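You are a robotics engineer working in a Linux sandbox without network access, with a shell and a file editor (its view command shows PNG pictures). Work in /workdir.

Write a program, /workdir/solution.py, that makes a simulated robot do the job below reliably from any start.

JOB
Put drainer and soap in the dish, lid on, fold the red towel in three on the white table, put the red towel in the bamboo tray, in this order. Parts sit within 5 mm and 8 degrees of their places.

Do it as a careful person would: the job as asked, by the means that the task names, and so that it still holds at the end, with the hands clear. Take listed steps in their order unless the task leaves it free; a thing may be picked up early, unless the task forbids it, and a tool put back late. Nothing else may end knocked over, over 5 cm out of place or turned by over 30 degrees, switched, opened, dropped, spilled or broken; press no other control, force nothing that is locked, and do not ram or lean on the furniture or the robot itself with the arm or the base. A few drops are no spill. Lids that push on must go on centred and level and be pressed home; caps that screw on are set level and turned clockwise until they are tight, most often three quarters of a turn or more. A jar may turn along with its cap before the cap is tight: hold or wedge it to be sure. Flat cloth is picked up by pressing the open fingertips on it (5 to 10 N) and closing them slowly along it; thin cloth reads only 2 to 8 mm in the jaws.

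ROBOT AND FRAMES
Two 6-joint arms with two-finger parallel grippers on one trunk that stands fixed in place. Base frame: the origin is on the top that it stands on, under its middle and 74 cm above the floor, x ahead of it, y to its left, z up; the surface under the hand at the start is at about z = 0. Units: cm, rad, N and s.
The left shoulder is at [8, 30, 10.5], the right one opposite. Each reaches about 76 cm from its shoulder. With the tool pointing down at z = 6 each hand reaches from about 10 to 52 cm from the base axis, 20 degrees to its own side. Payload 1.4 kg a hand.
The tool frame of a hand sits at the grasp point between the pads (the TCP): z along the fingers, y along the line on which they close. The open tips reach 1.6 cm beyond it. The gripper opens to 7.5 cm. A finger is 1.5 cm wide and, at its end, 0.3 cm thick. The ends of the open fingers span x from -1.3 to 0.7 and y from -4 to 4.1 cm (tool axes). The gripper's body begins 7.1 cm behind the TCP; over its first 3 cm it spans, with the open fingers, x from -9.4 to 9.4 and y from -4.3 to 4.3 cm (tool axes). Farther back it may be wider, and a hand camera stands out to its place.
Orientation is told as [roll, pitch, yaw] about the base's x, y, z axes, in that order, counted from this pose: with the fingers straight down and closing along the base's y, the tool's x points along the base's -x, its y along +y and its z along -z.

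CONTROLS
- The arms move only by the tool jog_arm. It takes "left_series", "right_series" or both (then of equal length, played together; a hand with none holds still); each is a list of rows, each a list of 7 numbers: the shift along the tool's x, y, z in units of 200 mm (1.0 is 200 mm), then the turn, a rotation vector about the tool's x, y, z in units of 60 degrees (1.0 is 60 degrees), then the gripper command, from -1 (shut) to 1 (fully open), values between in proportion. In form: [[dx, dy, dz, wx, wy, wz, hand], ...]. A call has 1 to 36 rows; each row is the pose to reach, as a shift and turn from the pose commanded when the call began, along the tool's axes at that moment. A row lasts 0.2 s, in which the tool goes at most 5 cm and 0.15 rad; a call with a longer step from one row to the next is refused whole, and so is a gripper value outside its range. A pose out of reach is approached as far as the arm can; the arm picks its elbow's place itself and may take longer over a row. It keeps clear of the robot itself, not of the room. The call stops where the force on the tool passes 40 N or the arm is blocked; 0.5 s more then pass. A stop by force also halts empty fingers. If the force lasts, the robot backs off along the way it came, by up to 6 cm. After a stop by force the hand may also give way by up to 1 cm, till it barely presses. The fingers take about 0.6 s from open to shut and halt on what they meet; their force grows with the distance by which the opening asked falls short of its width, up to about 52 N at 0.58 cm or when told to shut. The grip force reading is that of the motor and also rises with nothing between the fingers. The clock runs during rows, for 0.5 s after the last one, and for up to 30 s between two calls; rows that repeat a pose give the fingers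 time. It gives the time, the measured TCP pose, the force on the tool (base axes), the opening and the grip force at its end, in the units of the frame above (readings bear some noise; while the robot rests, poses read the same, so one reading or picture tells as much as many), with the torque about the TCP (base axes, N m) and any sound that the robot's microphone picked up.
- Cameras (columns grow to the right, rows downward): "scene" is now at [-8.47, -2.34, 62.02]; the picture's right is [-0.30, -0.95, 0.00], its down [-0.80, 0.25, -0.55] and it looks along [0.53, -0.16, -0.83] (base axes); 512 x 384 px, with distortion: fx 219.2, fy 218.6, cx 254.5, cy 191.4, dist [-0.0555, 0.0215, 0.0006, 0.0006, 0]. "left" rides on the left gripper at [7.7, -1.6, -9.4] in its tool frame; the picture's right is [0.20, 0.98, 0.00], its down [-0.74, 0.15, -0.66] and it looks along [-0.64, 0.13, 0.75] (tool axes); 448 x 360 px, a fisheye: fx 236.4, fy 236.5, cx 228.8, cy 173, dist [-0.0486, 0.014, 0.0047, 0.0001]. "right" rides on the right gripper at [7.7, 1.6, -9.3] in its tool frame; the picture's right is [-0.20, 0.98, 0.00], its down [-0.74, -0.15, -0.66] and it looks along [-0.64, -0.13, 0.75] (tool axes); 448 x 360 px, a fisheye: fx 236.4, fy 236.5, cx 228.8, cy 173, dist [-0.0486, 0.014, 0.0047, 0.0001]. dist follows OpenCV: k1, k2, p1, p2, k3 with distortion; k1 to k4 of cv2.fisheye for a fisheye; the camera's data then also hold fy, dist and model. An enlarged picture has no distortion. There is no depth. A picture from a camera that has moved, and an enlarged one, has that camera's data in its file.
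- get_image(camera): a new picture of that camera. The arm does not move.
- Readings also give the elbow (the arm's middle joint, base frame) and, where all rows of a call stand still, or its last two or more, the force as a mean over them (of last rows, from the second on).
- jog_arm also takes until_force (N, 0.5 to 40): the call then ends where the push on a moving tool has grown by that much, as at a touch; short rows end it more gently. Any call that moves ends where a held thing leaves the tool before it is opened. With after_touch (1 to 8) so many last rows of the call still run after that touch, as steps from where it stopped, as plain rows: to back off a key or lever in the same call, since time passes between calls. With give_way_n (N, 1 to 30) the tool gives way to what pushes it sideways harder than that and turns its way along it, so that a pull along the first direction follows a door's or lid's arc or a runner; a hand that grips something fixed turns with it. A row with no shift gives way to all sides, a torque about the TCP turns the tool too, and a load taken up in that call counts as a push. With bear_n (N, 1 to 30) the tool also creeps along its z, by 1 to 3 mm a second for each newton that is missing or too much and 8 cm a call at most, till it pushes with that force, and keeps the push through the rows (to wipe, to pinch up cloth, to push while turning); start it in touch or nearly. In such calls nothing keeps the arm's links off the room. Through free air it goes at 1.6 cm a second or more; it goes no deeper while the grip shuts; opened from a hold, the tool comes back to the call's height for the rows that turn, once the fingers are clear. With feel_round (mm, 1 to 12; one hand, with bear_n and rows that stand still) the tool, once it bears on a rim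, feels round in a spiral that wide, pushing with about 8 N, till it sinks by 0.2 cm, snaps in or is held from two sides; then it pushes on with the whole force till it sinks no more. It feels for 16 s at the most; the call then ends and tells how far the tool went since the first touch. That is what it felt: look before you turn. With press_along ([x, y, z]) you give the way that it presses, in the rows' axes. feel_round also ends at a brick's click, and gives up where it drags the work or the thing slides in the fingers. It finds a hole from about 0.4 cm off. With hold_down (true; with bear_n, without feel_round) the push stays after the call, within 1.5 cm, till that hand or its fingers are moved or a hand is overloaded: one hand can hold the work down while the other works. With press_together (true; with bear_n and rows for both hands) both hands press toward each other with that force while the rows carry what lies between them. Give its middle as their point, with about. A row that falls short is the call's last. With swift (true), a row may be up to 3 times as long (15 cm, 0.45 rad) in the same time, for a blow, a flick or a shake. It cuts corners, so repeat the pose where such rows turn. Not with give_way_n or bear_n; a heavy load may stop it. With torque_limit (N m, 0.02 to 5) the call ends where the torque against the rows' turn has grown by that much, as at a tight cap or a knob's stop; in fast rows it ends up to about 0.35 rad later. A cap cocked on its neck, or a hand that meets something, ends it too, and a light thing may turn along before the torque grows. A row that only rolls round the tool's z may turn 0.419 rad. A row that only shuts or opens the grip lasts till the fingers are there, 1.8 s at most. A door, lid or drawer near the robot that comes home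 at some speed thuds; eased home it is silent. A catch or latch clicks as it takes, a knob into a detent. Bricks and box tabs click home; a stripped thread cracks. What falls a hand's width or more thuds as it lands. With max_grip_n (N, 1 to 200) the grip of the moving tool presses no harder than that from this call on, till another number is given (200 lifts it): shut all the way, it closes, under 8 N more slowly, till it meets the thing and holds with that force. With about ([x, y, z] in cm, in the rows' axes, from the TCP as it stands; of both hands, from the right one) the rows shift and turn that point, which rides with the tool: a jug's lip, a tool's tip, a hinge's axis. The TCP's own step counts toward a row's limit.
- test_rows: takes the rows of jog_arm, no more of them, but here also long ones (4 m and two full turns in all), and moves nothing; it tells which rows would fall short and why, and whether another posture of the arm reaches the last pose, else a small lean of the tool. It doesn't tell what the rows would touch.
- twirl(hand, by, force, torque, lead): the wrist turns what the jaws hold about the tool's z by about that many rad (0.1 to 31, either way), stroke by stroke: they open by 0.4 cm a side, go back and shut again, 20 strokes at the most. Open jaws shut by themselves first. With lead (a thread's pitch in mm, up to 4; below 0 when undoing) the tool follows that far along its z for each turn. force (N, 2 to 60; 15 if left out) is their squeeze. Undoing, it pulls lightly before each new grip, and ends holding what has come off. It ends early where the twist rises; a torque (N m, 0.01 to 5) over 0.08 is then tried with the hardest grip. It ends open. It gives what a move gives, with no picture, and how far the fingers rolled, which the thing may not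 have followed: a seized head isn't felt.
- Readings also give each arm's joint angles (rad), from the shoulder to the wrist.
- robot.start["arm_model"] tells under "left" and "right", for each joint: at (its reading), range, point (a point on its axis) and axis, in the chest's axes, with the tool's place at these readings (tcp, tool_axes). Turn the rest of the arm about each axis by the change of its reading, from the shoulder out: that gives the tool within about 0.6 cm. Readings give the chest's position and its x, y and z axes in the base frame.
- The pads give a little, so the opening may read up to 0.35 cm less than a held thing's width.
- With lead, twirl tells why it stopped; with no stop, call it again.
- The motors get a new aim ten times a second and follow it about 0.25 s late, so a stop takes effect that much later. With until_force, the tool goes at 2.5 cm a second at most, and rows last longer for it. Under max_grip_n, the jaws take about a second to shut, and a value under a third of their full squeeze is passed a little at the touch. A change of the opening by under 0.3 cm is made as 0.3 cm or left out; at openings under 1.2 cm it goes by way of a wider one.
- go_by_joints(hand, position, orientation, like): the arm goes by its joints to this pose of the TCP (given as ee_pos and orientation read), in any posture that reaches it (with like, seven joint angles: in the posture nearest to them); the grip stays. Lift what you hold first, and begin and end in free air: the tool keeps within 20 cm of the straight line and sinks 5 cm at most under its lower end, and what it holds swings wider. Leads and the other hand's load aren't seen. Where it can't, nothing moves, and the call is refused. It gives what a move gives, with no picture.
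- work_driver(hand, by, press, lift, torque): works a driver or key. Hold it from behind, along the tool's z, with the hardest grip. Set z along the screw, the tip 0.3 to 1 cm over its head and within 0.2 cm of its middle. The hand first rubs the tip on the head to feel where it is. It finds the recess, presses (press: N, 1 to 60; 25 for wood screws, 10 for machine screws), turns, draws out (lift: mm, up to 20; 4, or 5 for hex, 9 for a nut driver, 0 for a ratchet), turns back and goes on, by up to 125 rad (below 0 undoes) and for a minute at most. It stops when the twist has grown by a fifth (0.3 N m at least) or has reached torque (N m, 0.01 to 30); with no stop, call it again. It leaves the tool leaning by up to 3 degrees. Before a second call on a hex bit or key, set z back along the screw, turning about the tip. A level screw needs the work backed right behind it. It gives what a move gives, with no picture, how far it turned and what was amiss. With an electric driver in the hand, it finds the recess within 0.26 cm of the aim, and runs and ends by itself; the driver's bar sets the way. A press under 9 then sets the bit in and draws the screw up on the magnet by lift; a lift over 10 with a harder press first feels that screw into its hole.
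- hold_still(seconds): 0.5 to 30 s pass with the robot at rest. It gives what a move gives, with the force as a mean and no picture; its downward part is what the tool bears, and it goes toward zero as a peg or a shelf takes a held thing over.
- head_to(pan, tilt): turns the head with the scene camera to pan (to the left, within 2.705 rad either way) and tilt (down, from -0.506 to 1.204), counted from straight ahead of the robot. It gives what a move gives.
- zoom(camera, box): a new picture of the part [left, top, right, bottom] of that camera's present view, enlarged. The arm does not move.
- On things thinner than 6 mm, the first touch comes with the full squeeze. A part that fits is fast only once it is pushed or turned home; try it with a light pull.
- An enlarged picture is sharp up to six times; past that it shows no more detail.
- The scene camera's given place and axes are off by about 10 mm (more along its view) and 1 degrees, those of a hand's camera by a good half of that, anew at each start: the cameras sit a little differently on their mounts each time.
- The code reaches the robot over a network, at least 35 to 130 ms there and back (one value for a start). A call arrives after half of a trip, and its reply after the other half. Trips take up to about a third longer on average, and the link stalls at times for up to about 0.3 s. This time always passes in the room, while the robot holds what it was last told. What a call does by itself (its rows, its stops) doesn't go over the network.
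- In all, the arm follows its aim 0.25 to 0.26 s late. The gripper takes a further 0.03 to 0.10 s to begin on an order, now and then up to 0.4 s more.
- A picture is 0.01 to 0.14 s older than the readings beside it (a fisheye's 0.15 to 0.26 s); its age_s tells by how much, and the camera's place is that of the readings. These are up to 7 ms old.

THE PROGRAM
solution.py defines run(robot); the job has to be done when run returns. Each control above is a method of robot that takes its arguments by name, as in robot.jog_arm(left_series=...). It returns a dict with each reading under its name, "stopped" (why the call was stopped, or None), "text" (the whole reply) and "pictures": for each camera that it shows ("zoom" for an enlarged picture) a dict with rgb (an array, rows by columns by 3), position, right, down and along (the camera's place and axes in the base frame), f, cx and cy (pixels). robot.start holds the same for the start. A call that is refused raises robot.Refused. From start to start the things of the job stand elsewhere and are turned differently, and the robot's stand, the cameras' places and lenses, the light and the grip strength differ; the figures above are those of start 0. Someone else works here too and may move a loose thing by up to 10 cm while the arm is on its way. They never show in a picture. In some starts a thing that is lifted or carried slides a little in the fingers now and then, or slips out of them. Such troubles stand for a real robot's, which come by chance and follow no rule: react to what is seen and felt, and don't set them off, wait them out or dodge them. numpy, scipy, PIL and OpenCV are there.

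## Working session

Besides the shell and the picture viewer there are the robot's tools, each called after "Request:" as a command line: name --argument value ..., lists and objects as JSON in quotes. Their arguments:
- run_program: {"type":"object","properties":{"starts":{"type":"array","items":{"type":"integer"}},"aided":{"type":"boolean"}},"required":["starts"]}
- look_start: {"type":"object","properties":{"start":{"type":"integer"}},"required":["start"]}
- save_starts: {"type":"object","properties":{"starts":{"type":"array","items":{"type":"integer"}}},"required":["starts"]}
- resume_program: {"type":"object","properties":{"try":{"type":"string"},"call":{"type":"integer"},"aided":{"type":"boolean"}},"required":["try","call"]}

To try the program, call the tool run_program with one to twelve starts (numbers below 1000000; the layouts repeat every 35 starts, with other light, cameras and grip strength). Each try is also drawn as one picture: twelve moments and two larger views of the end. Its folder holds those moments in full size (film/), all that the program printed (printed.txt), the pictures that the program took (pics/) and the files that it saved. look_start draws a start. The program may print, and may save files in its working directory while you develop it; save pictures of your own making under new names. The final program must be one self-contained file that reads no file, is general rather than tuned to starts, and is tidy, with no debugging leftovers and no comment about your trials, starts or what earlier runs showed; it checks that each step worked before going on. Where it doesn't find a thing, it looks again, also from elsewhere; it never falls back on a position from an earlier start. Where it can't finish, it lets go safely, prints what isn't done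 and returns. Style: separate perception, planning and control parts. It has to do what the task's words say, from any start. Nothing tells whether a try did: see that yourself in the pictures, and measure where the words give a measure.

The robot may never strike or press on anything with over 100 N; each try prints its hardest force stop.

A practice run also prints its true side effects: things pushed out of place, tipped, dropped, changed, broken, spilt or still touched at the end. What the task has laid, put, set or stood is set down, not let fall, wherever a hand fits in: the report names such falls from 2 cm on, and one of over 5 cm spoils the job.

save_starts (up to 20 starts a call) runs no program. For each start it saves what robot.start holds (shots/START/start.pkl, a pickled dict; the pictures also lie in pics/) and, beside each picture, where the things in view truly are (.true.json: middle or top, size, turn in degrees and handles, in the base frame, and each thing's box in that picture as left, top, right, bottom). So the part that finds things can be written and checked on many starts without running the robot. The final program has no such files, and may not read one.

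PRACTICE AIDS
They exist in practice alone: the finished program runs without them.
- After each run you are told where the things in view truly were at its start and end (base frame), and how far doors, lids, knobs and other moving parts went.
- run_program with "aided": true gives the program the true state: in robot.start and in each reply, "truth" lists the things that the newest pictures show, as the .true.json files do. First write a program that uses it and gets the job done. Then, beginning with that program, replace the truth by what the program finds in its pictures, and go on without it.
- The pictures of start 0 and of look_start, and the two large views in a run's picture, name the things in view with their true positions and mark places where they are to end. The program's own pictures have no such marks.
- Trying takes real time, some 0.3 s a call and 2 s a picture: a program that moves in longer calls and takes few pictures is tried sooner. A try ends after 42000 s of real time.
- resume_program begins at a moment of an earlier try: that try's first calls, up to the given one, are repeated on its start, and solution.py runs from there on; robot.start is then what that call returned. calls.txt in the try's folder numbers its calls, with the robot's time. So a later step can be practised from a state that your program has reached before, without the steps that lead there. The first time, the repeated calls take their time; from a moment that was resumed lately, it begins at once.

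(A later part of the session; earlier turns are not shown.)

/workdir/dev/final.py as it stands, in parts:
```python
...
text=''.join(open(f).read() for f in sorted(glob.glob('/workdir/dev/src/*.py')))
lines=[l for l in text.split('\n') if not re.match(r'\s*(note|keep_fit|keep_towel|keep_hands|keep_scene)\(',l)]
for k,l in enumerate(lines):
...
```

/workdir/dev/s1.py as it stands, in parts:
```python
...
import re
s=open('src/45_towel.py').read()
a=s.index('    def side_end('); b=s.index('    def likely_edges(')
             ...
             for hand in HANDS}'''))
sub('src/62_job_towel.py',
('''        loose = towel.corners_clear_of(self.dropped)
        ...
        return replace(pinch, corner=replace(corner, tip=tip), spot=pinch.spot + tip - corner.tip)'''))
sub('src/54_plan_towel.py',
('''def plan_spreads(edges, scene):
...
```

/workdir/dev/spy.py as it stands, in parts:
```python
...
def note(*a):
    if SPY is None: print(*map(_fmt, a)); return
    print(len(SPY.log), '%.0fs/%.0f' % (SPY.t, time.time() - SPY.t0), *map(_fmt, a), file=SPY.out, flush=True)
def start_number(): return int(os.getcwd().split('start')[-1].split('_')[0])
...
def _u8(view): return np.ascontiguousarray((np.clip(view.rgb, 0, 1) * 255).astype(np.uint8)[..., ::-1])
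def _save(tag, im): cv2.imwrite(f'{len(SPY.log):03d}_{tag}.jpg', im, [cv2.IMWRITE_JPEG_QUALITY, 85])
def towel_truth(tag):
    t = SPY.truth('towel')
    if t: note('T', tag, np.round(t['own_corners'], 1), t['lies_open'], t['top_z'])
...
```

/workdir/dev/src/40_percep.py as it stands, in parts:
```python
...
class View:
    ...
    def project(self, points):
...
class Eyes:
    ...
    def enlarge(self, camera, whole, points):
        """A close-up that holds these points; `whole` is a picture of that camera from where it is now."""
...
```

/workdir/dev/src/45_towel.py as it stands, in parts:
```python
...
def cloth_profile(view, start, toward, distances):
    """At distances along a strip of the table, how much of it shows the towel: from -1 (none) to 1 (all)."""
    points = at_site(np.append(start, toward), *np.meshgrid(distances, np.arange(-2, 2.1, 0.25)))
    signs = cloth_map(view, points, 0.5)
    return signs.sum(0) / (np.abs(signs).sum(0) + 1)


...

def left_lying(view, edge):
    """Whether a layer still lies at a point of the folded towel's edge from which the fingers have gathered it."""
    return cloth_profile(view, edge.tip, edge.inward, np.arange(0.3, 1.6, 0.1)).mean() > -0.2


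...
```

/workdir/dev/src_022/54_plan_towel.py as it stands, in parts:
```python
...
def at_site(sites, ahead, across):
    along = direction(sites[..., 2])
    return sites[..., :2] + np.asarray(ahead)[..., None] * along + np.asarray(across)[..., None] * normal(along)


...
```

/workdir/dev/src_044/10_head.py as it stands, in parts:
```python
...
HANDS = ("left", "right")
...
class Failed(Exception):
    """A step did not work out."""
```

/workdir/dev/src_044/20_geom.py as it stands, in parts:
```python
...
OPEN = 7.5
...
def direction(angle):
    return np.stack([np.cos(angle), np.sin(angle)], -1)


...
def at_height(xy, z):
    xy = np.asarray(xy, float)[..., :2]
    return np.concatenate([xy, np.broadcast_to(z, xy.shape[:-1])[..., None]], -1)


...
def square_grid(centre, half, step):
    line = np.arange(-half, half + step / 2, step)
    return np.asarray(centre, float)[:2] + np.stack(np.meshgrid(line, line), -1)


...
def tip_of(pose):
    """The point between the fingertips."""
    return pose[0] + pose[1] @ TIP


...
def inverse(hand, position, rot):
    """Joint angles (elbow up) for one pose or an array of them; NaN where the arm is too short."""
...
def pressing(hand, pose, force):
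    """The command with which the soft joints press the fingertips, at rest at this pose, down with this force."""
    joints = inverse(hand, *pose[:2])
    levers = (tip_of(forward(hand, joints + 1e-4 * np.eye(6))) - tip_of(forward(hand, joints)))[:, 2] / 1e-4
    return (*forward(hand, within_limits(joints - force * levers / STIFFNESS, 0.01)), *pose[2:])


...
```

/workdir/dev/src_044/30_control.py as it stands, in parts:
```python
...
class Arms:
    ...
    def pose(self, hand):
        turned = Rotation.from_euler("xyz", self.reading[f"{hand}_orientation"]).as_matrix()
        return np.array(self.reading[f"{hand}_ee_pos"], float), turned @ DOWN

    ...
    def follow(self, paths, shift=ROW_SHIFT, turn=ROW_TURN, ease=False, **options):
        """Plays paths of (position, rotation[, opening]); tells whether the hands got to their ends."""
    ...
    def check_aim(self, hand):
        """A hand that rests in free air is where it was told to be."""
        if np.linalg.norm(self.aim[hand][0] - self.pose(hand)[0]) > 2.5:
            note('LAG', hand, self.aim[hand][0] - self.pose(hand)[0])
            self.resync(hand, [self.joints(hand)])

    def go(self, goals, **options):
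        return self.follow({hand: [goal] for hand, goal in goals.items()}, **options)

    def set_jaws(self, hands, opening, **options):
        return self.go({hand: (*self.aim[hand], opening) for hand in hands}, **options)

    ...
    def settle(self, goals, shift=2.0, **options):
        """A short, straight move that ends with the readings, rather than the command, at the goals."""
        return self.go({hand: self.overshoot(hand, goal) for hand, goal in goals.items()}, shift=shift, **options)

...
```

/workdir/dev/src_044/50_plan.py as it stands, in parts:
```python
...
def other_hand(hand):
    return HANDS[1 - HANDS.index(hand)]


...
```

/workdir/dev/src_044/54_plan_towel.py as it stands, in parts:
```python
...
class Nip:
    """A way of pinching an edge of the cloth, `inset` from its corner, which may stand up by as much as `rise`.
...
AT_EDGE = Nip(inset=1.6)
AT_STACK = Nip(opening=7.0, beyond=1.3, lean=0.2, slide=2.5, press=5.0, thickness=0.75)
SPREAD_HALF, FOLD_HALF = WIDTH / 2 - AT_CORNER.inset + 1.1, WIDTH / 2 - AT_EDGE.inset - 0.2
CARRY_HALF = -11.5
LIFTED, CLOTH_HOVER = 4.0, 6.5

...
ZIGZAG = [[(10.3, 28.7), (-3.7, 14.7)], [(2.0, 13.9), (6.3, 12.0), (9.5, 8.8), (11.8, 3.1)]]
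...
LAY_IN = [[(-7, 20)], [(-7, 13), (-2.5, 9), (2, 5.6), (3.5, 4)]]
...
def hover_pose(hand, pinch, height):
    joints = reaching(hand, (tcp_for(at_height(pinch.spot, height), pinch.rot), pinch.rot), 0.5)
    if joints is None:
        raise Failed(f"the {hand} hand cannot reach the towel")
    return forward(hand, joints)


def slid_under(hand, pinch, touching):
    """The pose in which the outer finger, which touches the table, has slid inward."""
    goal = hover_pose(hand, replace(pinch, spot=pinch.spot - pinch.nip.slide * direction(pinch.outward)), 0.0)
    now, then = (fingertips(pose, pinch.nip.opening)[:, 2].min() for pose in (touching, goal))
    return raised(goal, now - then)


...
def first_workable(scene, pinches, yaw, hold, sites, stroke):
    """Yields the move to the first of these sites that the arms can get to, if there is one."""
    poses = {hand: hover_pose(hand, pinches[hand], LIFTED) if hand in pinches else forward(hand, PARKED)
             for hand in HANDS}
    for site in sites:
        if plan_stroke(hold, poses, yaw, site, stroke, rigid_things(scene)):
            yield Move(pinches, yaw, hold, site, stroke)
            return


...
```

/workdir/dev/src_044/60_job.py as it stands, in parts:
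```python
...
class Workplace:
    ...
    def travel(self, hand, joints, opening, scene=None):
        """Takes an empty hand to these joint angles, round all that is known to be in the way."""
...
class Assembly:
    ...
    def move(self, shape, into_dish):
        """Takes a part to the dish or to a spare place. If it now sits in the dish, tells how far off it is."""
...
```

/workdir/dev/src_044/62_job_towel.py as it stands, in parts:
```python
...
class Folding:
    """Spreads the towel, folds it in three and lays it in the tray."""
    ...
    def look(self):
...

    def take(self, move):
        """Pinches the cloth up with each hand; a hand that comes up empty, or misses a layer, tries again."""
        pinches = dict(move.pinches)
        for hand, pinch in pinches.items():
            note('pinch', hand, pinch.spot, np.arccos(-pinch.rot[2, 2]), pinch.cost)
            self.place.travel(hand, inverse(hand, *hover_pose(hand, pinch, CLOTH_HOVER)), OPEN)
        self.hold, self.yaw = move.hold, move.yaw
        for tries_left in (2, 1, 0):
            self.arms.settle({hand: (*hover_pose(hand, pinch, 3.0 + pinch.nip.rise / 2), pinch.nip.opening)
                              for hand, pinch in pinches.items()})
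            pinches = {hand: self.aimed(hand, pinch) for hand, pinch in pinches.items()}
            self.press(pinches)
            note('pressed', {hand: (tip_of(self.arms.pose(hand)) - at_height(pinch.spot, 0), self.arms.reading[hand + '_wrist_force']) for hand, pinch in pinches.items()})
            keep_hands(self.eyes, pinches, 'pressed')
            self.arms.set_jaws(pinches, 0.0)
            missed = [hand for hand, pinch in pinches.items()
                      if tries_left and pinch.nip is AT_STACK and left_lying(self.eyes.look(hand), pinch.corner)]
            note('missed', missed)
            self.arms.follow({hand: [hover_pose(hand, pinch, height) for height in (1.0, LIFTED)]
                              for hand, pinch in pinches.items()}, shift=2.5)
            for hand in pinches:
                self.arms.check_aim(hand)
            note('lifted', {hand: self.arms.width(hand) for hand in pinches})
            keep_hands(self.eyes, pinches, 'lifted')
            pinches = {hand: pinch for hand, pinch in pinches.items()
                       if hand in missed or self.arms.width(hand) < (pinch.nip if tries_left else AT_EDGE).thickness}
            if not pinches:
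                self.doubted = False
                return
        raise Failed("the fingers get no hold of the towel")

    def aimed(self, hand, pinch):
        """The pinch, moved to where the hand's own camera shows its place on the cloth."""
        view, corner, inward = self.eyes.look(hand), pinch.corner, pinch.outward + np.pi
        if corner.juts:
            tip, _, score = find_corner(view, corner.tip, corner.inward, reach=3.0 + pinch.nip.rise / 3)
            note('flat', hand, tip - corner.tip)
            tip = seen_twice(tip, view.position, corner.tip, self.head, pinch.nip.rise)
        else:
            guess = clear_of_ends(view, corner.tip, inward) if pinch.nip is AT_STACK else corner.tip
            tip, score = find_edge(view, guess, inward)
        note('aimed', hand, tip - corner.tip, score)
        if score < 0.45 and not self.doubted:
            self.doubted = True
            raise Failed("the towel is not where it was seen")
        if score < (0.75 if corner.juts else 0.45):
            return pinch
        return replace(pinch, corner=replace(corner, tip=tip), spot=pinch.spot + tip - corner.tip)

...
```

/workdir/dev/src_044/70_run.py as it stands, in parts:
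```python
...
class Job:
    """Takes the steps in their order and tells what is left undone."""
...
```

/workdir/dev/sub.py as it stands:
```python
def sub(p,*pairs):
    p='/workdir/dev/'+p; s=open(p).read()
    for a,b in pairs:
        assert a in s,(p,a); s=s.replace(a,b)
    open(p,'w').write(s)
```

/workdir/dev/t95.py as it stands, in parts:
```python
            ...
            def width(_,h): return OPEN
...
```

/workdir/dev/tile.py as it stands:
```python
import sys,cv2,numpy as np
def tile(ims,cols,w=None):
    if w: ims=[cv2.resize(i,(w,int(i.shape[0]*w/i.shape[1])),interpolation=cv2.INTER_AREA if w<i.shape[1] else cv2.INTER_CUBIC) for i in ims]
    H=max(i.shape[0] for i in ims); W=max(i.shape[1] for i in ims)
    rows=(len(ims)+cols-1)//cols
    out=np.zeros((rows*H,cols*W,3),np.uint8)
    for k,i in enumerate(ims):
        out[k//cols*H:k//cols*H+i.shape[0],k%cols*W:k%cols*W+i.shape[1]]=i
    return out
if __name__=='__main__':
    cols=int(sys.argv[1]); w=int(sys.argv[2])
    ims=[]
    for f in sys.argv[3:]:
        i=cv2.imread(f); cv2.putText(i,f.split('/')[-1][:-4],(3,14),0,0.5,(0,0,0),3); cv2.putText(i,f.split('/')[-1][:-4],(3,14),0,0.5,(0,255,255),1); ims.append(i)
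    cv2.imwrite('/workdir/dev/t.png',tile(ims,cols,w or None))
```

```bash
cd /workdir/dev && cat exp/e18.py; cat exp/light.py; cat spy.py | head -90; ls ../runs | tail -20; cat t82.py
```

```text
@guarded
def run(robot):
    A = Arms(robot); A.opening = {h: 0.0 for h in HANDS}; E = Eyes(A)
    tips = {h: tip_of(A.pose(h)) for h in HANDS}; mid = (tips['left'] + tips['right']) / 2
    note('tips', tips, [A.width(h) for h in HANDS])
    def shots(tag):
        whole = E.look('scene'); towel_truth(tag)
        P = np.array([mid * [1, 1, 0] + [a, b, z] for a in (-6, 17) for b in (-18, 18) for z in (0, 8)])
        _save(tag + '_a', _u8(E.enlarge('scene', whole, P))); keep_hands(E, HANDS, tag)
        note(tag, [tip_of(A.pose(h)) for h in HANDS], [A.width(h) for h in HANDS])
    shots('s0')
    A.aim['right'] = pressing('right', A.pose('right'), 7.0)
    for k, (z, x) in enumerate(((4, 0), (7, 0.5), (11, 3), (19, 9))):
        A.go({h: within_reach(h, (tcp_for([tips[h][0] + x - (2 if h == 'right' else 0), tips[h][1], z], A.pose(h)[1]), A.pose(h)[1])) for h in HANDS}, shift=2.5)
        shots(f's{k + 1}')

def keep_hands(*a): pass
def keep_scene(*a): pass
def keep_fit(*a): pass
class suppress:
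    def __init__(s, k): s.k = k
    def __enter__(s): pass
    def __exit__(s, t, e, tb):
        if t and issubclass(t, s.k): note('failed', e); return True
run = guarded(run)
import os, pickle, time
class Spy:
    """dev only: logs every call."""
    def __init__(s, robot):
        s._r = robot; s.start = robot.start; s.Refused = robot.Refused; s.log = []; s.last = robot.start; s.t0 = time.time(); s.t = robot.start['time']
        s.out = open('out.txt', 'w'); s.truths = {t['name']: t for t in robot.start.get('truth', [])}
        global SPY; SPY = s
    def __getattr__(s, name):
        f = getattr(s._r, name)
        def g(**kw):
            r = f(**kw); s.last = r; s.t = r.get('time', s.t)
            for t in r.get('truth', []): s.truths[t['name']] = t
            s.log.append((len(s.log) + 1, name, kw, {**r, 'pictures': {c: {**p, 'rgb': cv2.imencode('.jpg', p['rgb'], [cv2.IMWRITE_JPEG_QUALITY, 93, cv2.IMWRITE_JPEG_SAMPLING_FACTOR, cv2.IMWRITE_JPEG_SAMPLING_FACTOR_444])[1]} for c, p in r.get('pictures', {}).items()}}))
            odd = [l for l in r['text'].split('\n') if 'out of reach' in l]
            if r.get('stopped') or odd: note('!', name, (r.get('stopped') or '')[:110], odd or '')
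            return r
        return g
    def save(s): pickle.dump((s.start, s.log), open('log.pkl', 'wb'))
    def truth(s, key): return next((t for n, t in s.truths.items() if key in n), None)
SPY = None
def _fmt(a):
    if isinstance(a, np.ndarray): return str(np.round(a, 2).tolist()).replace(' ', '')
    if isinstance(a, (float, np.floating)): return '%.2f' % a
    if isinstance(a, dict): return '{' + ','.join(f'{k}:{_fmt(v)}' for k, v in a.items()) + '}'
    if isinstance(a, (list, tuple)): return '[' + ','.join(_fmt(v) for v in a) + ']'
    return str(a)
def note(*a):
    if SPY is None: print(*map(_fmt, a)); return
    print(len(SPY.log), '%.0fs/%.0f' % (SPY.t, time.time() - SPY.t0), *map(_fmt, a), file=SPY.out, flush=True)
def start_number(): return int(os.getcwd().split('start')[-1].split('_')[0])
def guarded(f):
    def run(robot):
        import traceback
        robot = Spy(robot)
        try: f(robot)
        except Exception as e: note('CRASH' if not isinstance(e, Failed) else 'FAILED', traceback.format_exc()[-700:])
        finally: robot.save()
    return run
def keep_fit(view, shape, pose, hidden):
    im = np.ascontiguousarray((np.clip(view.rgb, 0, 1) * 255).astype(np.uint8)[..., ::-1]); hid = view.hidden | hidden
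    im[hid] = im[hid] * 0.7 + np.array([60, 0, 0]); im = cv2.resize(im, None, fx=1.5, fy=1.5, interpolation=cv2.INTER_CUBIC)
    for p in view.project(placed(outline(view, shape, pose), pose)) * 1.5 + 0.25:
        if np.all(np.abs(p) < 3000): cv2.circle(im, tuple((p * 16).astype(int).tolist()), 16, (0, 0, 255), -1, cv2.LINE_AA, 4)
    cv2.imwrite(f'{len(SPY.log):03d}_{shape.name}.jpg', im, [cv2.IMWRITE_JPEG_QUALITY, 80])
def true_thing(shape):
    key = {'soap': 'soap bar'}.get(shape.name, shape.name)
    return next((t for n, t in SPY.truths.items() if key in n and 'inside' not in n and 'goal' not in n), None)
def truth_error(shape):
    t, d = true_thing(shape), true_thing(DISH)
    if t is None or d is None: return None
    e = (np.array(t['centre']) - d['centre']) @ turn_about(2, np.radians(d['yaw']))
    return [*e[:2], t['centre'][2] - shape.height / 2, wrap(t['yaw'] - d['yaw'], 180), t['tilt']]
def _u8(view): return np.ascontiguousarray((np.clip(view.rgb, 0, 1) * 255).astype(np.uint8)[..., ::-1])
def _save(tag, im): cv2.imwrite(f'{len(SPY.log):03d}_{tag}.jpg', im, [cv2.IMWRITE_JPEG_QUALITY, 85])
def towel_truth(tag):
    t = SPY.truth('towel')
    if t: note('T', tag, np.round(t['own_corners'], 1), t['lies_open'], t['top_z'])
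def keep_towel(view, towel):
    im = _u8(view)
    for c in towel.corners:
        p = view.project(at_height(c.tip - 1.5 * direction(c.inward), 0.3)).astype(int); cv2.putText(im, '%d' % (c.quality * 100), (int(p[0]) - 8, int(p[1]) + 4), 0, 0.5, (255, 0, 0), 1)
    for e in towel.likely_edges(towel.corners)[:1]: cv2.polylines(im, [view.project(at_height([c.tip for c in e], 0.3)).astype(np.int32)], False, (0, 255, 255), 1, cv2.LINE_AA)
    _save('towel', im); note('towel', towel.box(), towel.area, len(towel.open_edges()), towel.is_stack()); towel_truth('look')
def keep_hands(eyes, hands, tag):
    for h in hands: _save(f'{tag}_{h}', _u8(eyes.look(h)))
def keep_scene(eyes, site, tag):
    if not hasattr(keep_scene, 'whole'): keep_scene.whole = eyes.look('scene')
    P = [at_height(at_site(site, a, b), 0) for a in (-15, 15) for b in (-18, 18)] + [eyes.arms.pose(h)[0] for h in HANDS if eyes.arms.opening[h] < 1]
    _save(tag, _u8(eyes.enlarge('scene', keep_scene.whole, np.array(P)))); towel_truth(tag)
045_start597
045_start598
045_start599
045_start600
045_start601
045_start602
045_start603
046_start603
049_start1001
049_start1002
049_start1004
049_start1007
049_start1008
049_start1009
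049_start1013
049_start1014
049_start1019
049_start1026
049_start1034
049_start1055
exec(open('/workdir/dev/lib.py').read())
def scene_of(n):
    T=shot(n)['truth']; P=lambda t:standing(np.array(t.get('centre',t.get('top')))[:2],np.radians(t['yaw']))
    tb=find(T,'table'); sc=Scene(P(tb)); d=P(find(T,'dish')); tr=P(find(T,'tray') or next(t for t in T if 'tray' in t['name']))
    sc.poses={TRAY:standing(tr[0][:2],yaw_of(tr)+np.pi/2),LID:d,DISH:d}; return sc
class FT:
    def __init__(s,site): s.e=[(Corner(at_site(site,0,-15),0),Corner(at_site(site,0,15),0))]
    def open_edges(s): return s.e
rng=np.random.default_rng(0)
for n in map(int,sys.argv[1:]):
    try: sc=scene_of(n)
    except Exception as e: print(n,'no truth',e); continue
    sl=plan_clearing(sc)
    if sl: sc.poses[TRAY]=sl[2][-1]
    site=spread_sites(sc)[0]; mv=next(plan_folds(FT(site),sc),None)
    if mv is None: print(n,'NO FOLD'); continue
    O=rigid_things(sc,(TRAY,)); O.blocks=O.blocks[:-1]; s=f'{n} fold {mv.site} room {floor_room(sc,mv.site[None],0,17,DISH)[0]:.1f} gaps'
    rng=np.random.default_rng(n)
    for k in range(3):
        st=np.array([*at_site(mv.site,8.5,0),mv.site[2]+np.pi,17.0]); st[:3]+=rng.normal(size=3)*[1.3,1.3,0.05]
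        try: m,slide=plan_stow(st,sc)
        except Failed: s+=' FAIL'; continue
        g=min(O.gap(*[x[7:] for x in arm_spheres(h,inverse(h,*hover_pose(h,replace(p,spot=p.spot-f*2.2*direction(p.outward)),0.7)),7.0)]) for h,p in m.pinches.items() for f in (0,1))
        s+=f' {g:.1f}({m.hold.half})'
    print(s,flush=True)
```

```bash
cd /workdir/dev && grep -n "class Eyes" -A95 src/40_percep.py; grep -n "^def reaching" -A22 src/*.py; grep -n "^TRAY\|^RIM_HALF" src/*.py
```

```text
250:class Eyes:
251-    """Takes pictures, and gives them free of colour cast and with the cameras' places corrected."""
252-
253-    def __init__(self, arms):
254-        self.arms = arms
255-        self.white = {camera: np.ones(3) for camera in ("scene", *HANDS)}
256-        self.correction = {camera: np.zeros(6) for camera in self.white}
257-        self.mounts = {hand: [] for hand in HANDS}
258-        for camera, picture in arms.reading.get("pictures", {}).items():
259-            self.develop(camera, picture)
260-
261-    def develop(self, camera, picture):
262-        view = View.of(picture)
263-        white = white_point(view.rgb)
264-        if white is not None:
265-            self.white[camera] = white
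266-        view.rgb = balanced(view.rgb, self.white[camera])
267-        if camera in HANDS and self.arms.opening[camera] == OPEN and len(self.mounts[camera]) < 5:
268-            tips = fingertips(self.arms.pose(camera), self.arms.width(camera))
269-            mount = mount_correction(view, tips, view.rgb.max(-1))
270-            if mount is not None:
271-                self.mounts[camera].append(mount)
272-                self.correction[camera] = np.median(self.mounts[camera], 0)
273-        return self.corrected(camera, view)
274-
275-    def corrected(self, camera, view):
276-        view = view.moved(self.correction[camera])
277-        return replace(view, hidden=robot_mask(view, camera, self.arms))
278-
279-    def look(self, camera):
280-        return self.develop(camera, self.arms.call("get_image", camera=camera)["pictures"][camera])
281-
282-    def enlarge(self, camera, whole, points):
283-        """A close-up that holds these points; `whole` is a picture of that camera from where it is now."""
284-        pixels = whole.project(np.reshape(points, (-1, 3)))
285-        frame = np.array(whole.rgb.shape[1::-1], float)
286-        size = frame * np.clip((np.ptp(pixels, axis=0) / frame).max(), 1 / 6, 0.98)
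287-        corner = np.clip((pixels.min(0) + pixels.max(0) - size) / 2, 0, frame - size - 0.01)
288-        reply = self.arms.call("zoom", camera=camera, box=[float(value) for value in (*corner, *(corner + size))])
289-        view = View.of(reply["pictures"]["zoom"])
290-        view.rgb = balanced(view.rgb, self.white[camera])
291-        return self.corrected(camera, view)
292-
293-    def calibrate_scene(self):
294-        """Corrects the scene camera's place by the base plates, which have to be in view."""
295-        self.correction["scene"] = np.zeros(6)
296-        whole = self.look("scene")
297-        plates = {hand: self.enlarge("scene", whole, arm_base(hand) + [[-6, -13, 0], [6, 13, 0]]) for hand in HANDS}
298-        correction = scene_correction(whole, plates)
299-        if correction is not None:
300-            self.correction["scene"] = correction
301-        return correction is not None
src/20_geom.py:226:def reaching(hand, pose, most_lean):
src/20_geom.py-227-    """Joint angles for a pose, with the tool leaning outward as little as it has to; None if that is too much."""
src/20_geom.py-228-    options = (inverse(hand, *leaning(hand, pose, lean)) for lean in np.arange(0, most_lean + 1e-6, 0.02))
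src/20_geom.py-229-    return next((joints for joints in options if joint_room(joints) > 0.02), None)
src/20_geom.py-230-
src/20_geom.py-231-
src/20_geom.py-232-def within_limits(joints, room):
src/20_geom.py-233-    return np.clip(joints, LIMITS[:, 0] + room, LIMITS[:, 1] - room)
src/20_geom.py-234-
src/20_geom.py-235-
src/20_geom.py-236-def within_reach(hand, pose):
src/20_geom.py-237-    """The pose with the tool leaning outward as far as it has to or, if that is no help, with a joint at its end."""
src/20_geom.py-238-    joints = reaching(hand, pose, 0.6)
src/20_geom.py-239-    joints = within_limits(inverse(hand, *pose[:2]), 0.02) if joints is None else joints
src/20_geom.py-240-    return pose if np.isnan(joints).any() else forward(hand, joints)
src/20_geom.py-241-
src/20_geom.py-242-
src/20_geom.py-243-def pressing(hand, pose, force):
src/20_geom.py-244-    """The command with which the soft joints press the fingertips, at rest at this pose, down with this force."""
src/20_geom.py-245-    joints = inverse(hand, *pose[:2])
src/20_geom.py-246-    levers = (tip_of(forward(hand, joints + 1e-4 * np.eye(6))) - tip_of(forward(hand, joints)))[:, 2] / 1e-4
src/20_geom.py-247-    return (*forward(hand, within_limits(joints - force * levers / STIFFNESS, 0.01)), *pose[2:])
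src/20_geom.py-248-
src/42_things.py:37:TRAY = Shape("tray", "wood", 2.8, [rounded_ring(18.5 - inset, 12.5 - inset, 1.6 - inset, height)
src/42_things.py:40:RIM_HALF = TRAY.half - RIM_WIDTH / 2
```

```bash
cd /workdir/dev && ls ../runs/046_start603/*_a.jpg && python3 tile.py 3 420 ../runs/046_start603/*_a.jpg; cat ../runs/046_start603/out.txt | cut -c1-200
```

```text
../runs/046_start603/002_s0_a.jpg
../runs/046_start603/007_s1_a.jpg
../runs/046_start603/012_s2_a.jpg
../runs/046_start603/017_s3_a.jpg
../runs/046_start603/022_s4_a.jpg
0 272s/0 tips {left:[27.82,6.33,3.19],right:[35.78,-13.15,1.52]} [0.78,0.84]
1 272s/2 T s0 [[45.8,-15.7,1.8],[38.4,12.5,0.4],[25.3,7.9,2.5],[34.7,-17.7,1.5]] 0.29 6.70
4 272s/8 s0 [[27.82,6.33,3.19],[35.78,-13.15,1.52]] [0.78,0.84]
6 274s/18 T s1 [[43.9,-16.4,2.1],[38.4,12.2,0.4],[25.2,8.2,3.4],[30.7,-18.8,0.4]] 0.32 7.60
9 274s/23 s1 [[27.68,6.53,3.99],[34.35,-13.0,4.08]] [0.78,0.84]
11 275s/33 T s2 [[42.7,-16.6,2.2],[36.6,11.9,0.4],[25.4,7.7,6.7],[29.3,-18.5,0.5]] 0.29 10.90
14 275s/37 s2 [[27.99,6.19,7.34],[34.3,-13.27,6.48]] [0.78,0.84]
16 277s/46 T s3 [[39.9,-17.4,1.0],[34.5,10.9,0.3],[27.7,7.7,11.3],[24.6,-14.0,0.4]] 0.24 15.40
19 277s/51 s3 [[30.25,6.16,11.87],[36.69,-13.27,11.04]] [0.78,0.84]
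21 279s/63 T s4 [[43.4,-17.4,8.7],[35.6,8.3,6.9],[33.4,7.7,18.8],[29.7,-4.4,0.9]] 0.16 23.00
24 279s/68 s4 [[36.0,6.21,19.71],[42.62,-13.2,19.21]] [0.78,0.84]
```

View /workdir/dev/t.png

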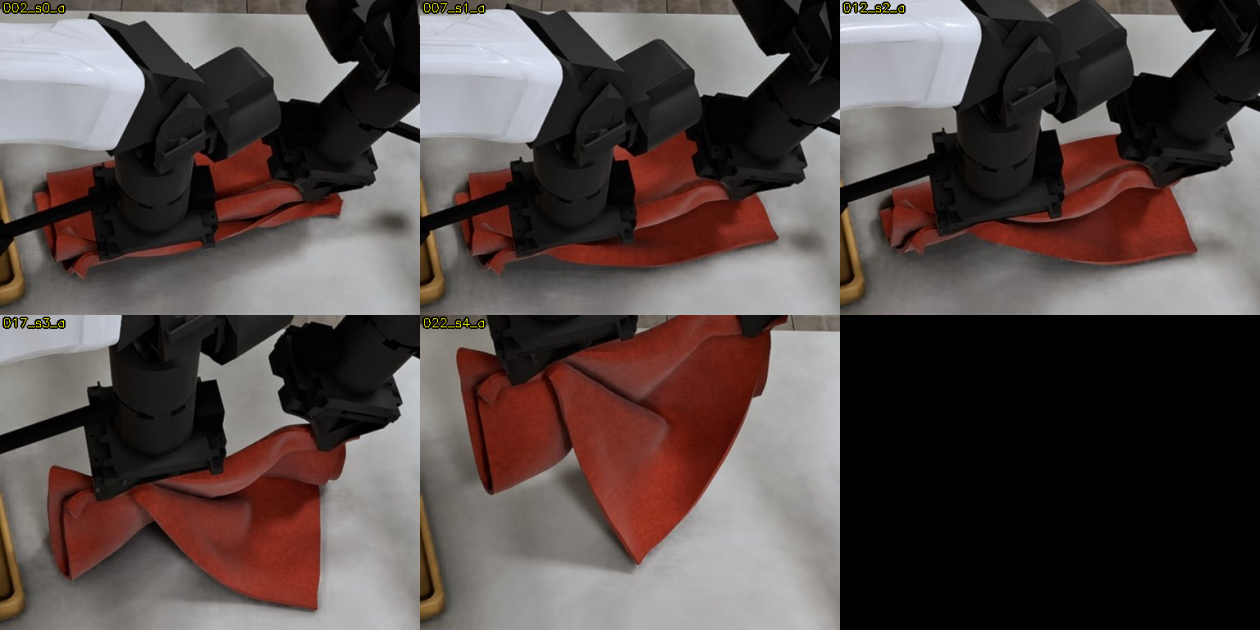

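```bash
cd /workdir/dev && cp -r src src_049
python3 - <<'E'
from sub import sub
sub('src/54_plan_towel.py',
("AT_STACK = Nip(opening=7.0, beyond=1.3, lean=0.2, slide=2.5, press=5.0, thickness=0.75)","AT_STACK = Nip(opening=7.0, beyond=1.3, lean=0.3, slide=4.0, press=8.0, thickness=0.6)"),
("LIFTED, CLOTH_HOVER = 4.0, 6.5","LAID, LIFTED, CLOTH_HOVER = 2.3, 4.0, 6.5"),
('''def slid_under(hand, pinch, touching):
    """The pose in which the outer finger, which touches the table, has slid inward."""
    goal = hover_pose(hand, replace(pinch, spot=pinch.spot - pinch.nip.slide * direction(pinch.outward)), 0.0)
''','''def holding_pose(hand, pinch, height):
    """The pose at this height over the place where the fingers shut."""
    return hover_pose(hand, replace(pinch, spot=pinch.spot - pinch.nip.slide * direction(pinch.outward)), height)


def slid_under(hand, pinch, touching):
    """The pose in which the outer finger, which touches the table, has slid inward."""
    goal = holding_pose(hand, pinch, 0.0)
'''),
("poses = {hand: hover_pose(hand, pinches[hand], LIFTED) if","poses = {hand: holding_pose(hand, pinches[hand], LIFTED) if"))
sub('src/45_towel.py',
('''def left_lying(view, edge):
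    """Whether a layer still lies at a point of the folded towel's edge from which the fingers have gathered it."""
    return cloth_profile(view, edge.tip, edge.inward, np.arange(0.3, 1.6, 0.1)).mean() > -0.2
''','''def left_lying(view, fingers, outward):
    """Whether a layer still lies on the table outside of fingers that have lifted the folded towel's edge."""
    note('under', cloth_profile(view, fingers[:2], outward, np.arange(-5, 7.1, 1)))
    return cloth_profile(view, fingers[:2], outward, np.arange(0.5, 2.6, 0.25)).mean() > 0.2
'''))
s=open('src/62_job_towel.py').read()
a=s.index("    def take(self, move):"); b=s.index("    def aimed(self, hand, pinch):")
s=s[:a]+'''    def take(self, move):
        """Pinches the cloth up with each hand; a hand that comes up empty, or misses a layer, tries again."""
        pinches, hands = dict(move.pinches), list(move.pinches)
        for hand, pinch in pinches.items():
            note('pinch', hand, pinch.spot, np.arccos(-pinch.rot[2, 2]), pinch.cost)
            self.place.travel(hand, inverse(hand, *hover_pose(hand, pinch, CLOTH_HOVER)), OPEN)
        self.hold, self.yaw = move.hold, move.yaw
        for tries_left in (2, 1, 0):
            pinches.update(self.pinch_up({hand: pinches[hand] for hand in hands}))
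            hands = [hand for hand, pinch in pinches.items()
                     if self.arms.width(hand) < (pinch.nip if tries_left else AT_EDGE).thickness]
            if not hands and tries_left and move.stroke is LAY_IN:
                hands = self.layers_missed(pinches)
            if not hands:
                self.doubted = False
                return
        raise Failed("the fingers get no hold of the towel")

    def pinch_up(self, pinches):
        """Aims, presses, shuts and lifts; gives the pinches as they were aimed."""
        self.arms.settle({hand: (*hover_pose(hand, pinch, 3.0 + pinch.nip.rise / 2), pinch.nip.opening)
                          for hand, pinch in pinches.items()})
        pinches = {hand: self.aimed(hand, pinch) for hand, pinch in pinches.items()}
        self.press(pinches)
        note('pressed', {hand: (tip_of(self.arms.pose(hand)) - at_height(pinch.spot, 0), self.arms.reading[hand + '_wrist_force']) for hand, pinch in pinches.items()})
        self.arms.set_jaws(pinches, 0.0)
        self.hold_at(pinches, 1.0, LIFTED)
        note('lifted', {hand: self.arms.width(hand) for hand in pinches})
        keep_hands(self.eyes, pinches, 'lifted')
        return pinches

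    def hold_at(self, pinches, *heights):
        self.arms.follow({hand: [holding_pose(hand, pinch, height) for height in heights]
                          for hand, pinch in pinches.items()}, shift=2.5)
        for hand in pinches:
            self.arms.check_aim(hand)

    def layers_missed(self, pinches):
        """Looks under the folded towel's lifted edge. Gives the hands that have left a layer lying; these let go."""
        self.hold_at(pinches, CLOTH_HOVER)
        tips = {hand: tip_of(self.arms.pose(hand)) for hand in pinches}
        marks = [at_height(square_grid(tip[:2], 8, 8), 0.0) for tip in tips.values()]
        view = self.eyes.enlarge("scene", self.eyes.look("scene"), marks)
        keep_under(view, tips, pinches)
        missed = {hand: pinch for hand, pinch in pinches.items() if left_lying(view, tips[hand], pinch.outward)}
        note('missed', list(missed), tips)
        if missed:
            self.hold_at(pinches, LAID)
            self.arms.set_jaws(missed, AT_STACK.opening)
            self.hold_at(missed, LIFTED + 1)
        return list(missed)

'''+s[b:]
open('src/62_job_towel.py','w').write(s)
s=open('final.py').read().replace("keep_hands|keep_scene","keep_hands|keep_scene|keep_under"); open('final.py','w').write(s)
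open('spy.py','a').write('''def keep_under(view, tips, pinches):
    im = _u8(view); im[view.hidden | np.zeros(im.shape[:2], bool)] //= 2
    for h, p in pinches.items():
        P = at_site(np.append(tips[h][:2], p.outward), np.array([0.5, 0.5, 2.5, 2.5]), np.array([-2, 2, 2, -2]))
        cv2.polylines(im, [view.project(at_height(P, 0.5)).astype(np.int32)], True, (255, 0, 0), 1, cv2.LINE_AA)
    _save('under', im); towel_truth('under')
''')
E
grep -n "^def square_grid" -A6 src/*.py; grep -n "^def at_site" -A8 src/*.py
cat > exp/e20.py <<'E'
def keep_hands(*a): pass
def keep_scene(*a): pass
def keep_fit(*a): pass
VAR = dict(D=AT_STACK, S=replace(AT_STACK, lean=0.12, press=3.0))
@guarded
def run(robot):
    """overhanging folds; the first stack pinch is made on top of the cloth by one hand, so that it misses the lowest layer"""
    n = start_number()
    if n % 3:
        ZIGZAG[0][1] = (-5.2, 13.9); ZIGZAG[1][:] = [(0.0, 13.1), (4.0, 11.3), (7.0, 8.3), (9.0, 3.1)]
    real = Folding.press; count = [0]
    def press(self, pinches):
        if next(iter(pinches.values())).nip is AT_STACK:
            towel_truth('before'); count[0] += 1
            if count[0] == 1 and n % 3:
                h = HANDS[n % 2]; o = other_hand(h); real(self, {o: pinches[o]}); note('SPOIL', h)
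                p = pinches[h]
                self.arms.settle({h: hover_pose(h, p, p.nip.height + 0.9)}, shift=1.0); self.arms.settle({h: holding_pose(h, p, p.nip.height + 0.9)}, shift=0.8)
                self.arms.go({h: pressing(h, holding_pose(h, p, p.nip.height + 0.5), 3.0)})
                return
        real(self, pinches)
    Folding.press = press
    note('END', Job(robot).run())
E
bash mk.sh e20 && python3 t82.py $(seq 0 34) 2>&1 | cut -c1-150
```

```text
src/20_geom.py:116:def square_grid(centre, half, step):
src/20_geom.py-117-    line = np.arange(-half, half + step / 2, step)
src/20_geom.py-118-    return np.asarray(centre, float)[:2] + np.stack(np.meshgrid(line, line), -1)
src/20_geom.py-119-
src/20_geom.py-120-
src/20_geom.py-121-def every(*choices):
src/20_geom.py-122-    """All combinations of one value from each of these, a row for each."""
src/20_geom.py:135:def at_site(sites, ahead, across):
src/20_geom.py-136-    """A point given in the axes of a site, which is a place on the table with a heading: (x, y, yaw)."""
src/20_geom.py-137-    along = direction(sites[..., 2])
src/20_geom.py-138-    return sites[..., :2] + np.asarray(ahead)[..., None] * along + np.asarray(across)[..., None] * normal(along)
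src/20_geom.py-139-
src/20_geom.py-140-
src/20_geom.py-141-def site_between(left, right):
src/20_geom.py-142-    return np.append((left[:2] + right[:2]) / 2, heading(normal(right - left)))
src/20_geom.py-143-
0 fold [ 30.   -10.     0.17] room 4.0 gaps 3.8(-11.5) 3.7(-11.5) 3.5(-11.5)
1 fold [26.  8.  0.] room 2.5 gaps 4.2(-11.5) 4.6(-11.5) 4.6(-11.5)
2 fold [26.   8.  -0.7] room 4.2 gaps 7.3(-11.5) 10.5(-11.5) 7.1(-11.5)
3 fold [34.    4.   -0.17] room 3.9 gaps 2.5(-11.5) 3.1(-11.5) 3.2(-11.5)
4 fold [32. -4.  0.] room 1.6 gaps 2.9(-11.5) 2.6(-11.5) 4.9(-11.5)
5 fold [34.   -8.    0.17] room 7.3 gaps 3.2(-11.5) 3.7(-11.5) 3.9(-11.5)
6 fold [26.   6.  -0.7] room 3.0 gaps 14.4(-11.5) 9.8(-11.5) 11.1(-11.5)
7 fold [34.  2.  0.] room 3.4 gaps 3.8(-11.5) 4.0(-11.5) 4.2(-11.5)
8 fold [28. -8.  0.] room 5.5 gaps 8.9(-11.5) 6.2(-11.5) 7.5(-11.5)
9 fold [22.   6.  -0.7] room 4.9 gaps 17.1(-11.5) 15.1(-11.5) 15.0(-11.5)
10 fold [30.   -8.    0.17] room 7.1 gaps 10.4(-11.5) 7.9(-11.5) 7.2(-11.5)
11 fold [32.    0.   -0.17] room 3.2 gaps 3.2(-11.5) 4.3(-11.5) 5.0(-11.5)
12 fold [32.    4.   -0.17] room 3.2 gaps 4.0(-11.5) 3.6(-11.5) 3.8(-11.5)
13 fold [20.   6.  -0.7] room 4.5 gaps 10.8(-11.5) 15.2(-11.5) 13.0(-11.5)
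14 fold [24.   24.   -0.17] room 4.4 gaps 5.4(-11.5) 6.3(-11.5) 5.8(-11.5)
15 fold [24.   24.   -0.17] room 4.0 gaps 8.3(-11.5) 8.6(-11.5) 10.9(-11.5)
16 fold [30.   -8.    0.17] room 4.1 gaps 10.3(-11.5) 10.3(-11.5) 10.6(-11.5)
17 fold [ 22.   -10.     0.52] room 3.8 gaps 4.1(-11.5) 4.7(-11.5) 4.8(-11.5)
18 fold [30.    2.   -0.35] room 5.7 gaps 5.4(-11.5) 3.7(-11.5) 5.6(-11.5)
19 fold [ 28.   -10.     0.17] room 4.5 gaps 11.4(-11.5) 12.2(-11.5) 9.1(-11.5)
20 fold [30. -6.  0.] room 2.2 gaps 2.6(-11.5) 4.3(-11.5) 4.6(-11.5)
21 fold [30.   -8.    0.17] room 19.9 gaps 12.5(-11.5) 12.9(-11.5) 10.3(-11.5)
22 fold [ 28.   -10.     0.17] room 2.8 gaps 4.9(-11.5) 6.8(-11.5) 5.4(-11.5)
23 fold [ 30. -12.   0.] room 13.8 gaps 7.9(-11.5) 11.1(-11.5) 7.9(-11.5)
24 fold [ 30.   -10.     0.17] room 19.5 gaps 13.2(-11.5) 12.5(-11.5) 10.6(-11.5)
25 fold [ 28.   -10.     0.17] room 2.7 gaps 4.3(-11.5) 5.1(-11.5) 4.4(-11.5)
26 fold [36.  2.  0.] room 2.6 gaps FAIL 7.3(-11.5) 3.3(-11.5)
27 fold [30.   -8.    0.17] room 13.7 gaps 7.7(-11.5) 9.0(-11.5) 9.0(-11.5)
28 fold [26.    4.   -0.17] room 4.9 gaps 3.6(-11.5) 3.4(-11.5) 3.7(-11.5)
29 fold [24.   4.  -0.7] room 4.6 gaps 14.8(-11.5) 14.6(-11.5) 13.6(-11.5)
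30 fold [32.   -8.    0.17] room 8.5 gaps 3.4(-11.5) 3.8(-11.5) 3.8(-11.5)
31 fold [22.   16.   -0.52] room 7.9 gaps 6.1(-11.5) 7.0(-11.5) 4.2(-11.5)
32 fold [32.   -4.    0.17] room 4.4 gaps 2.3(-11.5) 3.2(-11.5) 2.4(-11.5)
33 fold [30.    2.   -0.17] room 3.5 gaps 11.8(-11.5) 12.4(-11.5) 11.4(-11.5)
34 fold [28.   -8.    0.17] room 7.6 gaps 3.4(-11.5) 4.1(-11.5) 3.9(-11.5)
```

```bash
cd /workdir/dev && head -12 lib.py; sed -e "s/range(3)/range(14)/" -e "s/f\*2.2/f*p.nip.slide/" -e "s/({m.hold.half})//" -e "s/^rng=np.random.default_rng(0)/import os\nif os.environ.get('OLD'): AT_STACK=replace(AT_STACK,lean=0.2,slide=2.5)/" t82.py > t102.py; nproc
for set in "0 3 4" "5 7 11" "12 20 26" "28 30 32" "34 18 1"; do (OLD=1 python3 t102.py $set > "/tmp/o_$set.txt" 2>&1 &  python3 t102.py $set > "/tmp/n_$set.txt" 2>&1; wait); done; echo OLD; cat /tmp/o_*.txt; echo NEW; cat /tmp/n_*.txt
```

```text
import glob,pickle,json,sys,os
sys.path.insert(0,'/workdir/dev')
for _f in sorted(glob.glob('/workdir/dev/'+os.environ.get('SRC','src')+'/*.py')): exec(compile(open(_f).read(),_f,'exec'))
from tile import tile
np.set_printoptions(precision=2,suppress=True,linewidth=170)
def note(*a): pass
def shot(n):
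    s=pickle.load(open(f'/workdir/shots/{n}/start.pkl','rb')); s['truth']=json.load(open(f'/workdir/shots/{n}/pics/000_scene.true.json'))['things']; return s
def rpose(r,h): return np.array(r[h+'_ee_pos']),Rotation.from_euler('xyz',r[h+'_orientation']).as_matrix()@DOWN
def bgr(v): return np.ascontiguousarray(v.rgb[...,::-1])
def dots(im,P,c=(0,255,255),r=1):
    for p in np.reshape(P,(-1,2)):
2
Still running in the background as job /tmp/bash_jobs.1000/94c7e773fa0e (pid 20728).
```

```bash
tail -32 /tmp/bash_jobs.1000/94c7e773fa0e/stdout
```

```text
OLD
0 fold [ 30.   -10.     0.17] room 4.0 gaps 4.0 3.8 3.7 4.5 4.7 4.4 3.8 4.9 4.5 4.3 4.7 4.3 4.2 4.0
3 fold [34.    4.   -0.17] room 3.9 gaps 3.8 3.2 2.7 4.2 3.3 3.8 3.5 2.8 3.4 3.2 3.1 3.5 4.0 3.4
4 fold [32. -4.  0.] room 1.6 gaps 3.1 2.7 4.7 3.3 3.0 2.0 3.4 2.6 2.3 4.3 3.2 3.4 4.0 2.4
12 fold [32.    4.   -0.17] room 3.2 gaps 3.9 2.5 3.4 3.2 3.0 3.7 3.7 3.6 3.7 3.0 3.3 4.4 3.3 3.7
20 fold [30. -6.  0.] room 2.2 gaps 2.8 4.2 4.2 3.6 4.0 3.1 4.5 3.0 2.6 3.9 3.7 3.0 4.5 4.4
26 fold [36.  2.  0.] room 2.6 gaps FAIL 7.4 3.3 4.9 6.8 5.3 4.1 3.6 6.5 5.3 6.6 3.4 4.6 5.9
28 fold [26.    4.   -0.17] room 4.9 gaps 4.0 3.4 3.9 3.0 3.6 3.0 3.7 3.0 3.2 4.1 3.0 3.5 3.5 3.0
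30 fold [32.   -8.    0.17] room 8.5 gaps 3.8 4.4 4.1 4.6 4.6 4.1 4.4 5.0 4.1 4.5 4.7 4.3 4.3 4.3
32 fold [32.   -4.    0.17] room 4.4 gaps 2.5 3.4 2.8 3.2 2.3 3.3 3.0 2.4 3.3 2.5 3.1 3.4 3.3 2.5
34 fold [28.   -8.    0.17] room 7.6 gaps 3.9 4.5 4.3 4.4 4.1 4.5 4.4 3.3 4.4 3.5 3.2 4.2 4.2 4.2
18 fold [30.    2.   -0.35] room 5.7 gaps 6.5 4.3 6.2 8.4 7.2 4.7 5.4 6.2 6.0 6.8 5.5 5.6 4.1 5.2
1 fold [26.  8.  0.] room 2.5 gaps 4.1 4.8 4.2 3.5 4.5 3.8 4.1 4.3 3.7 4.1 4.1 3.6 3.6 3.6
5 fold [34.   -8.    0.17] room 7.3 gaps 4.0 4.5 4.7 5.3 3.7 2.4 3.5 4.7 3.8 4.5 3.1 4.3 4.0 3.3
7 fold [34.  2.  0.] room 3.4 gaps 4.1 4.1 4.4 4.1 3.3 3.1 4.5 3.3 4.4 4.1 4.2 4.5 4.3 3.8
11 fold [32.    0.   -0.17] room 3.2 gaps 3.1 3.9 2.6 6.1 4.3 3.4 4.1 4.9 4.7 4.0 4.4 3.5 3.4 3.8
NEW
0 fold [ 30.   -10.     0.17] room 4.0 gaps 3.7 3.5 3.4 4.0 4.2 4.0 3.5 4.6 4.1 3.9 4.3 4.0 3.8 4.0
3 fold [34.    4.   -0.17] room 3.9 gaps 2.5 2.8 2.2 3.7 2.9 3.4 3.2 2.7 3.1 2.9 2.7 3.3 3.5 3.0
4 fold [32. -4.  0.] room 1.6 gaps 2.7 2.5 4.2 2.9 2.5 2.0 2.9 2.1 2.3 3.8 4.0 3.0 3.8 2.0
12 fold [32.    4.   -0.17] room 3.2 gaps 3.4 3.4 2.9 2.8 2.6 3.3 3.2 3.0 3.2 2.6 2.8 3.8 2.8 3.3
20 fold [30. -6.  0.] room 2.2 gaps 2.5 3.8 3.6 4.5 3.5 2.6 4.0 2.6 2.5 3.3 3.3 2.5 3.0 3.9
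26 fold [36.  2.  0.] room 2.6 gaps FAIL 7.3 3.3 4.7 6.6 5.1 4.0 3.6 6.4 5.4 5.5 3.4 4.5 5.7
28 fold [26.    4.   -0.17] room 4.9 gaps 3.5 3.1 3.5 3.7 3.4 4.0 3.5 3.7 2.8 3.6 2.6 3.2 3.2 3.6
30 fold [32.   -8.    0.17] room 8.5 gaps 3.4 3.8 3.9 4.0 4.1 3.4 4.0 4.6 3.8 4.2 4.4 4.0 4.5 3.9
32 fold [32.   -4.    0.17] room 4.4 gaps 2.3 3.0 2.6 2.8 2.0 3.1 2.6 2.0 3.0 2.3 3.4 3.0 2.8 2.1
34 fold [28.   -8.    0.17] room 7.6 gaps 3.6 4.1 3.9 4.0 3.7 4.1 4.1 3.0 4.0 3.2 2.9 3.8 3.8 3.8
18 fold [30.    2.   -0.35] room 5.7 gaps 5.4 3.7 5.6 7.3 6.2 3.9 4.7 5.3 5.2 5.7 4.8 4.8 3.3 4.6
1 fold [26.  8.  0.] room 2.5 gaps 3.6 4.3 3.8 4.3 3.9 3.3 3.6 3.9 2.6 3.6 3.7 3.3 3.8 3.1
5 fold [34.   -8.    0.17] room 7.3 gaps 3.2 3.7 3.9 4.4 3.1 2.9 2.7 3.8 2.9 3.7 2.3 3.5 3.2 2.5
7 fold [34.  2.  0.] room 3.4 gaps 3.5 3.7 3.9 3.6 2.7 2.5 4.0 2.7 3.9 3.5 3.7 4.1 3.8 3.2
11 fold [32.    0.   -0.17] room 3.2 gaps 2.7 3.3 4.6 5.5 3.8 4.0 3.5 4.3 4.1 4.1 3.8 2.9 3.9 3.2
```

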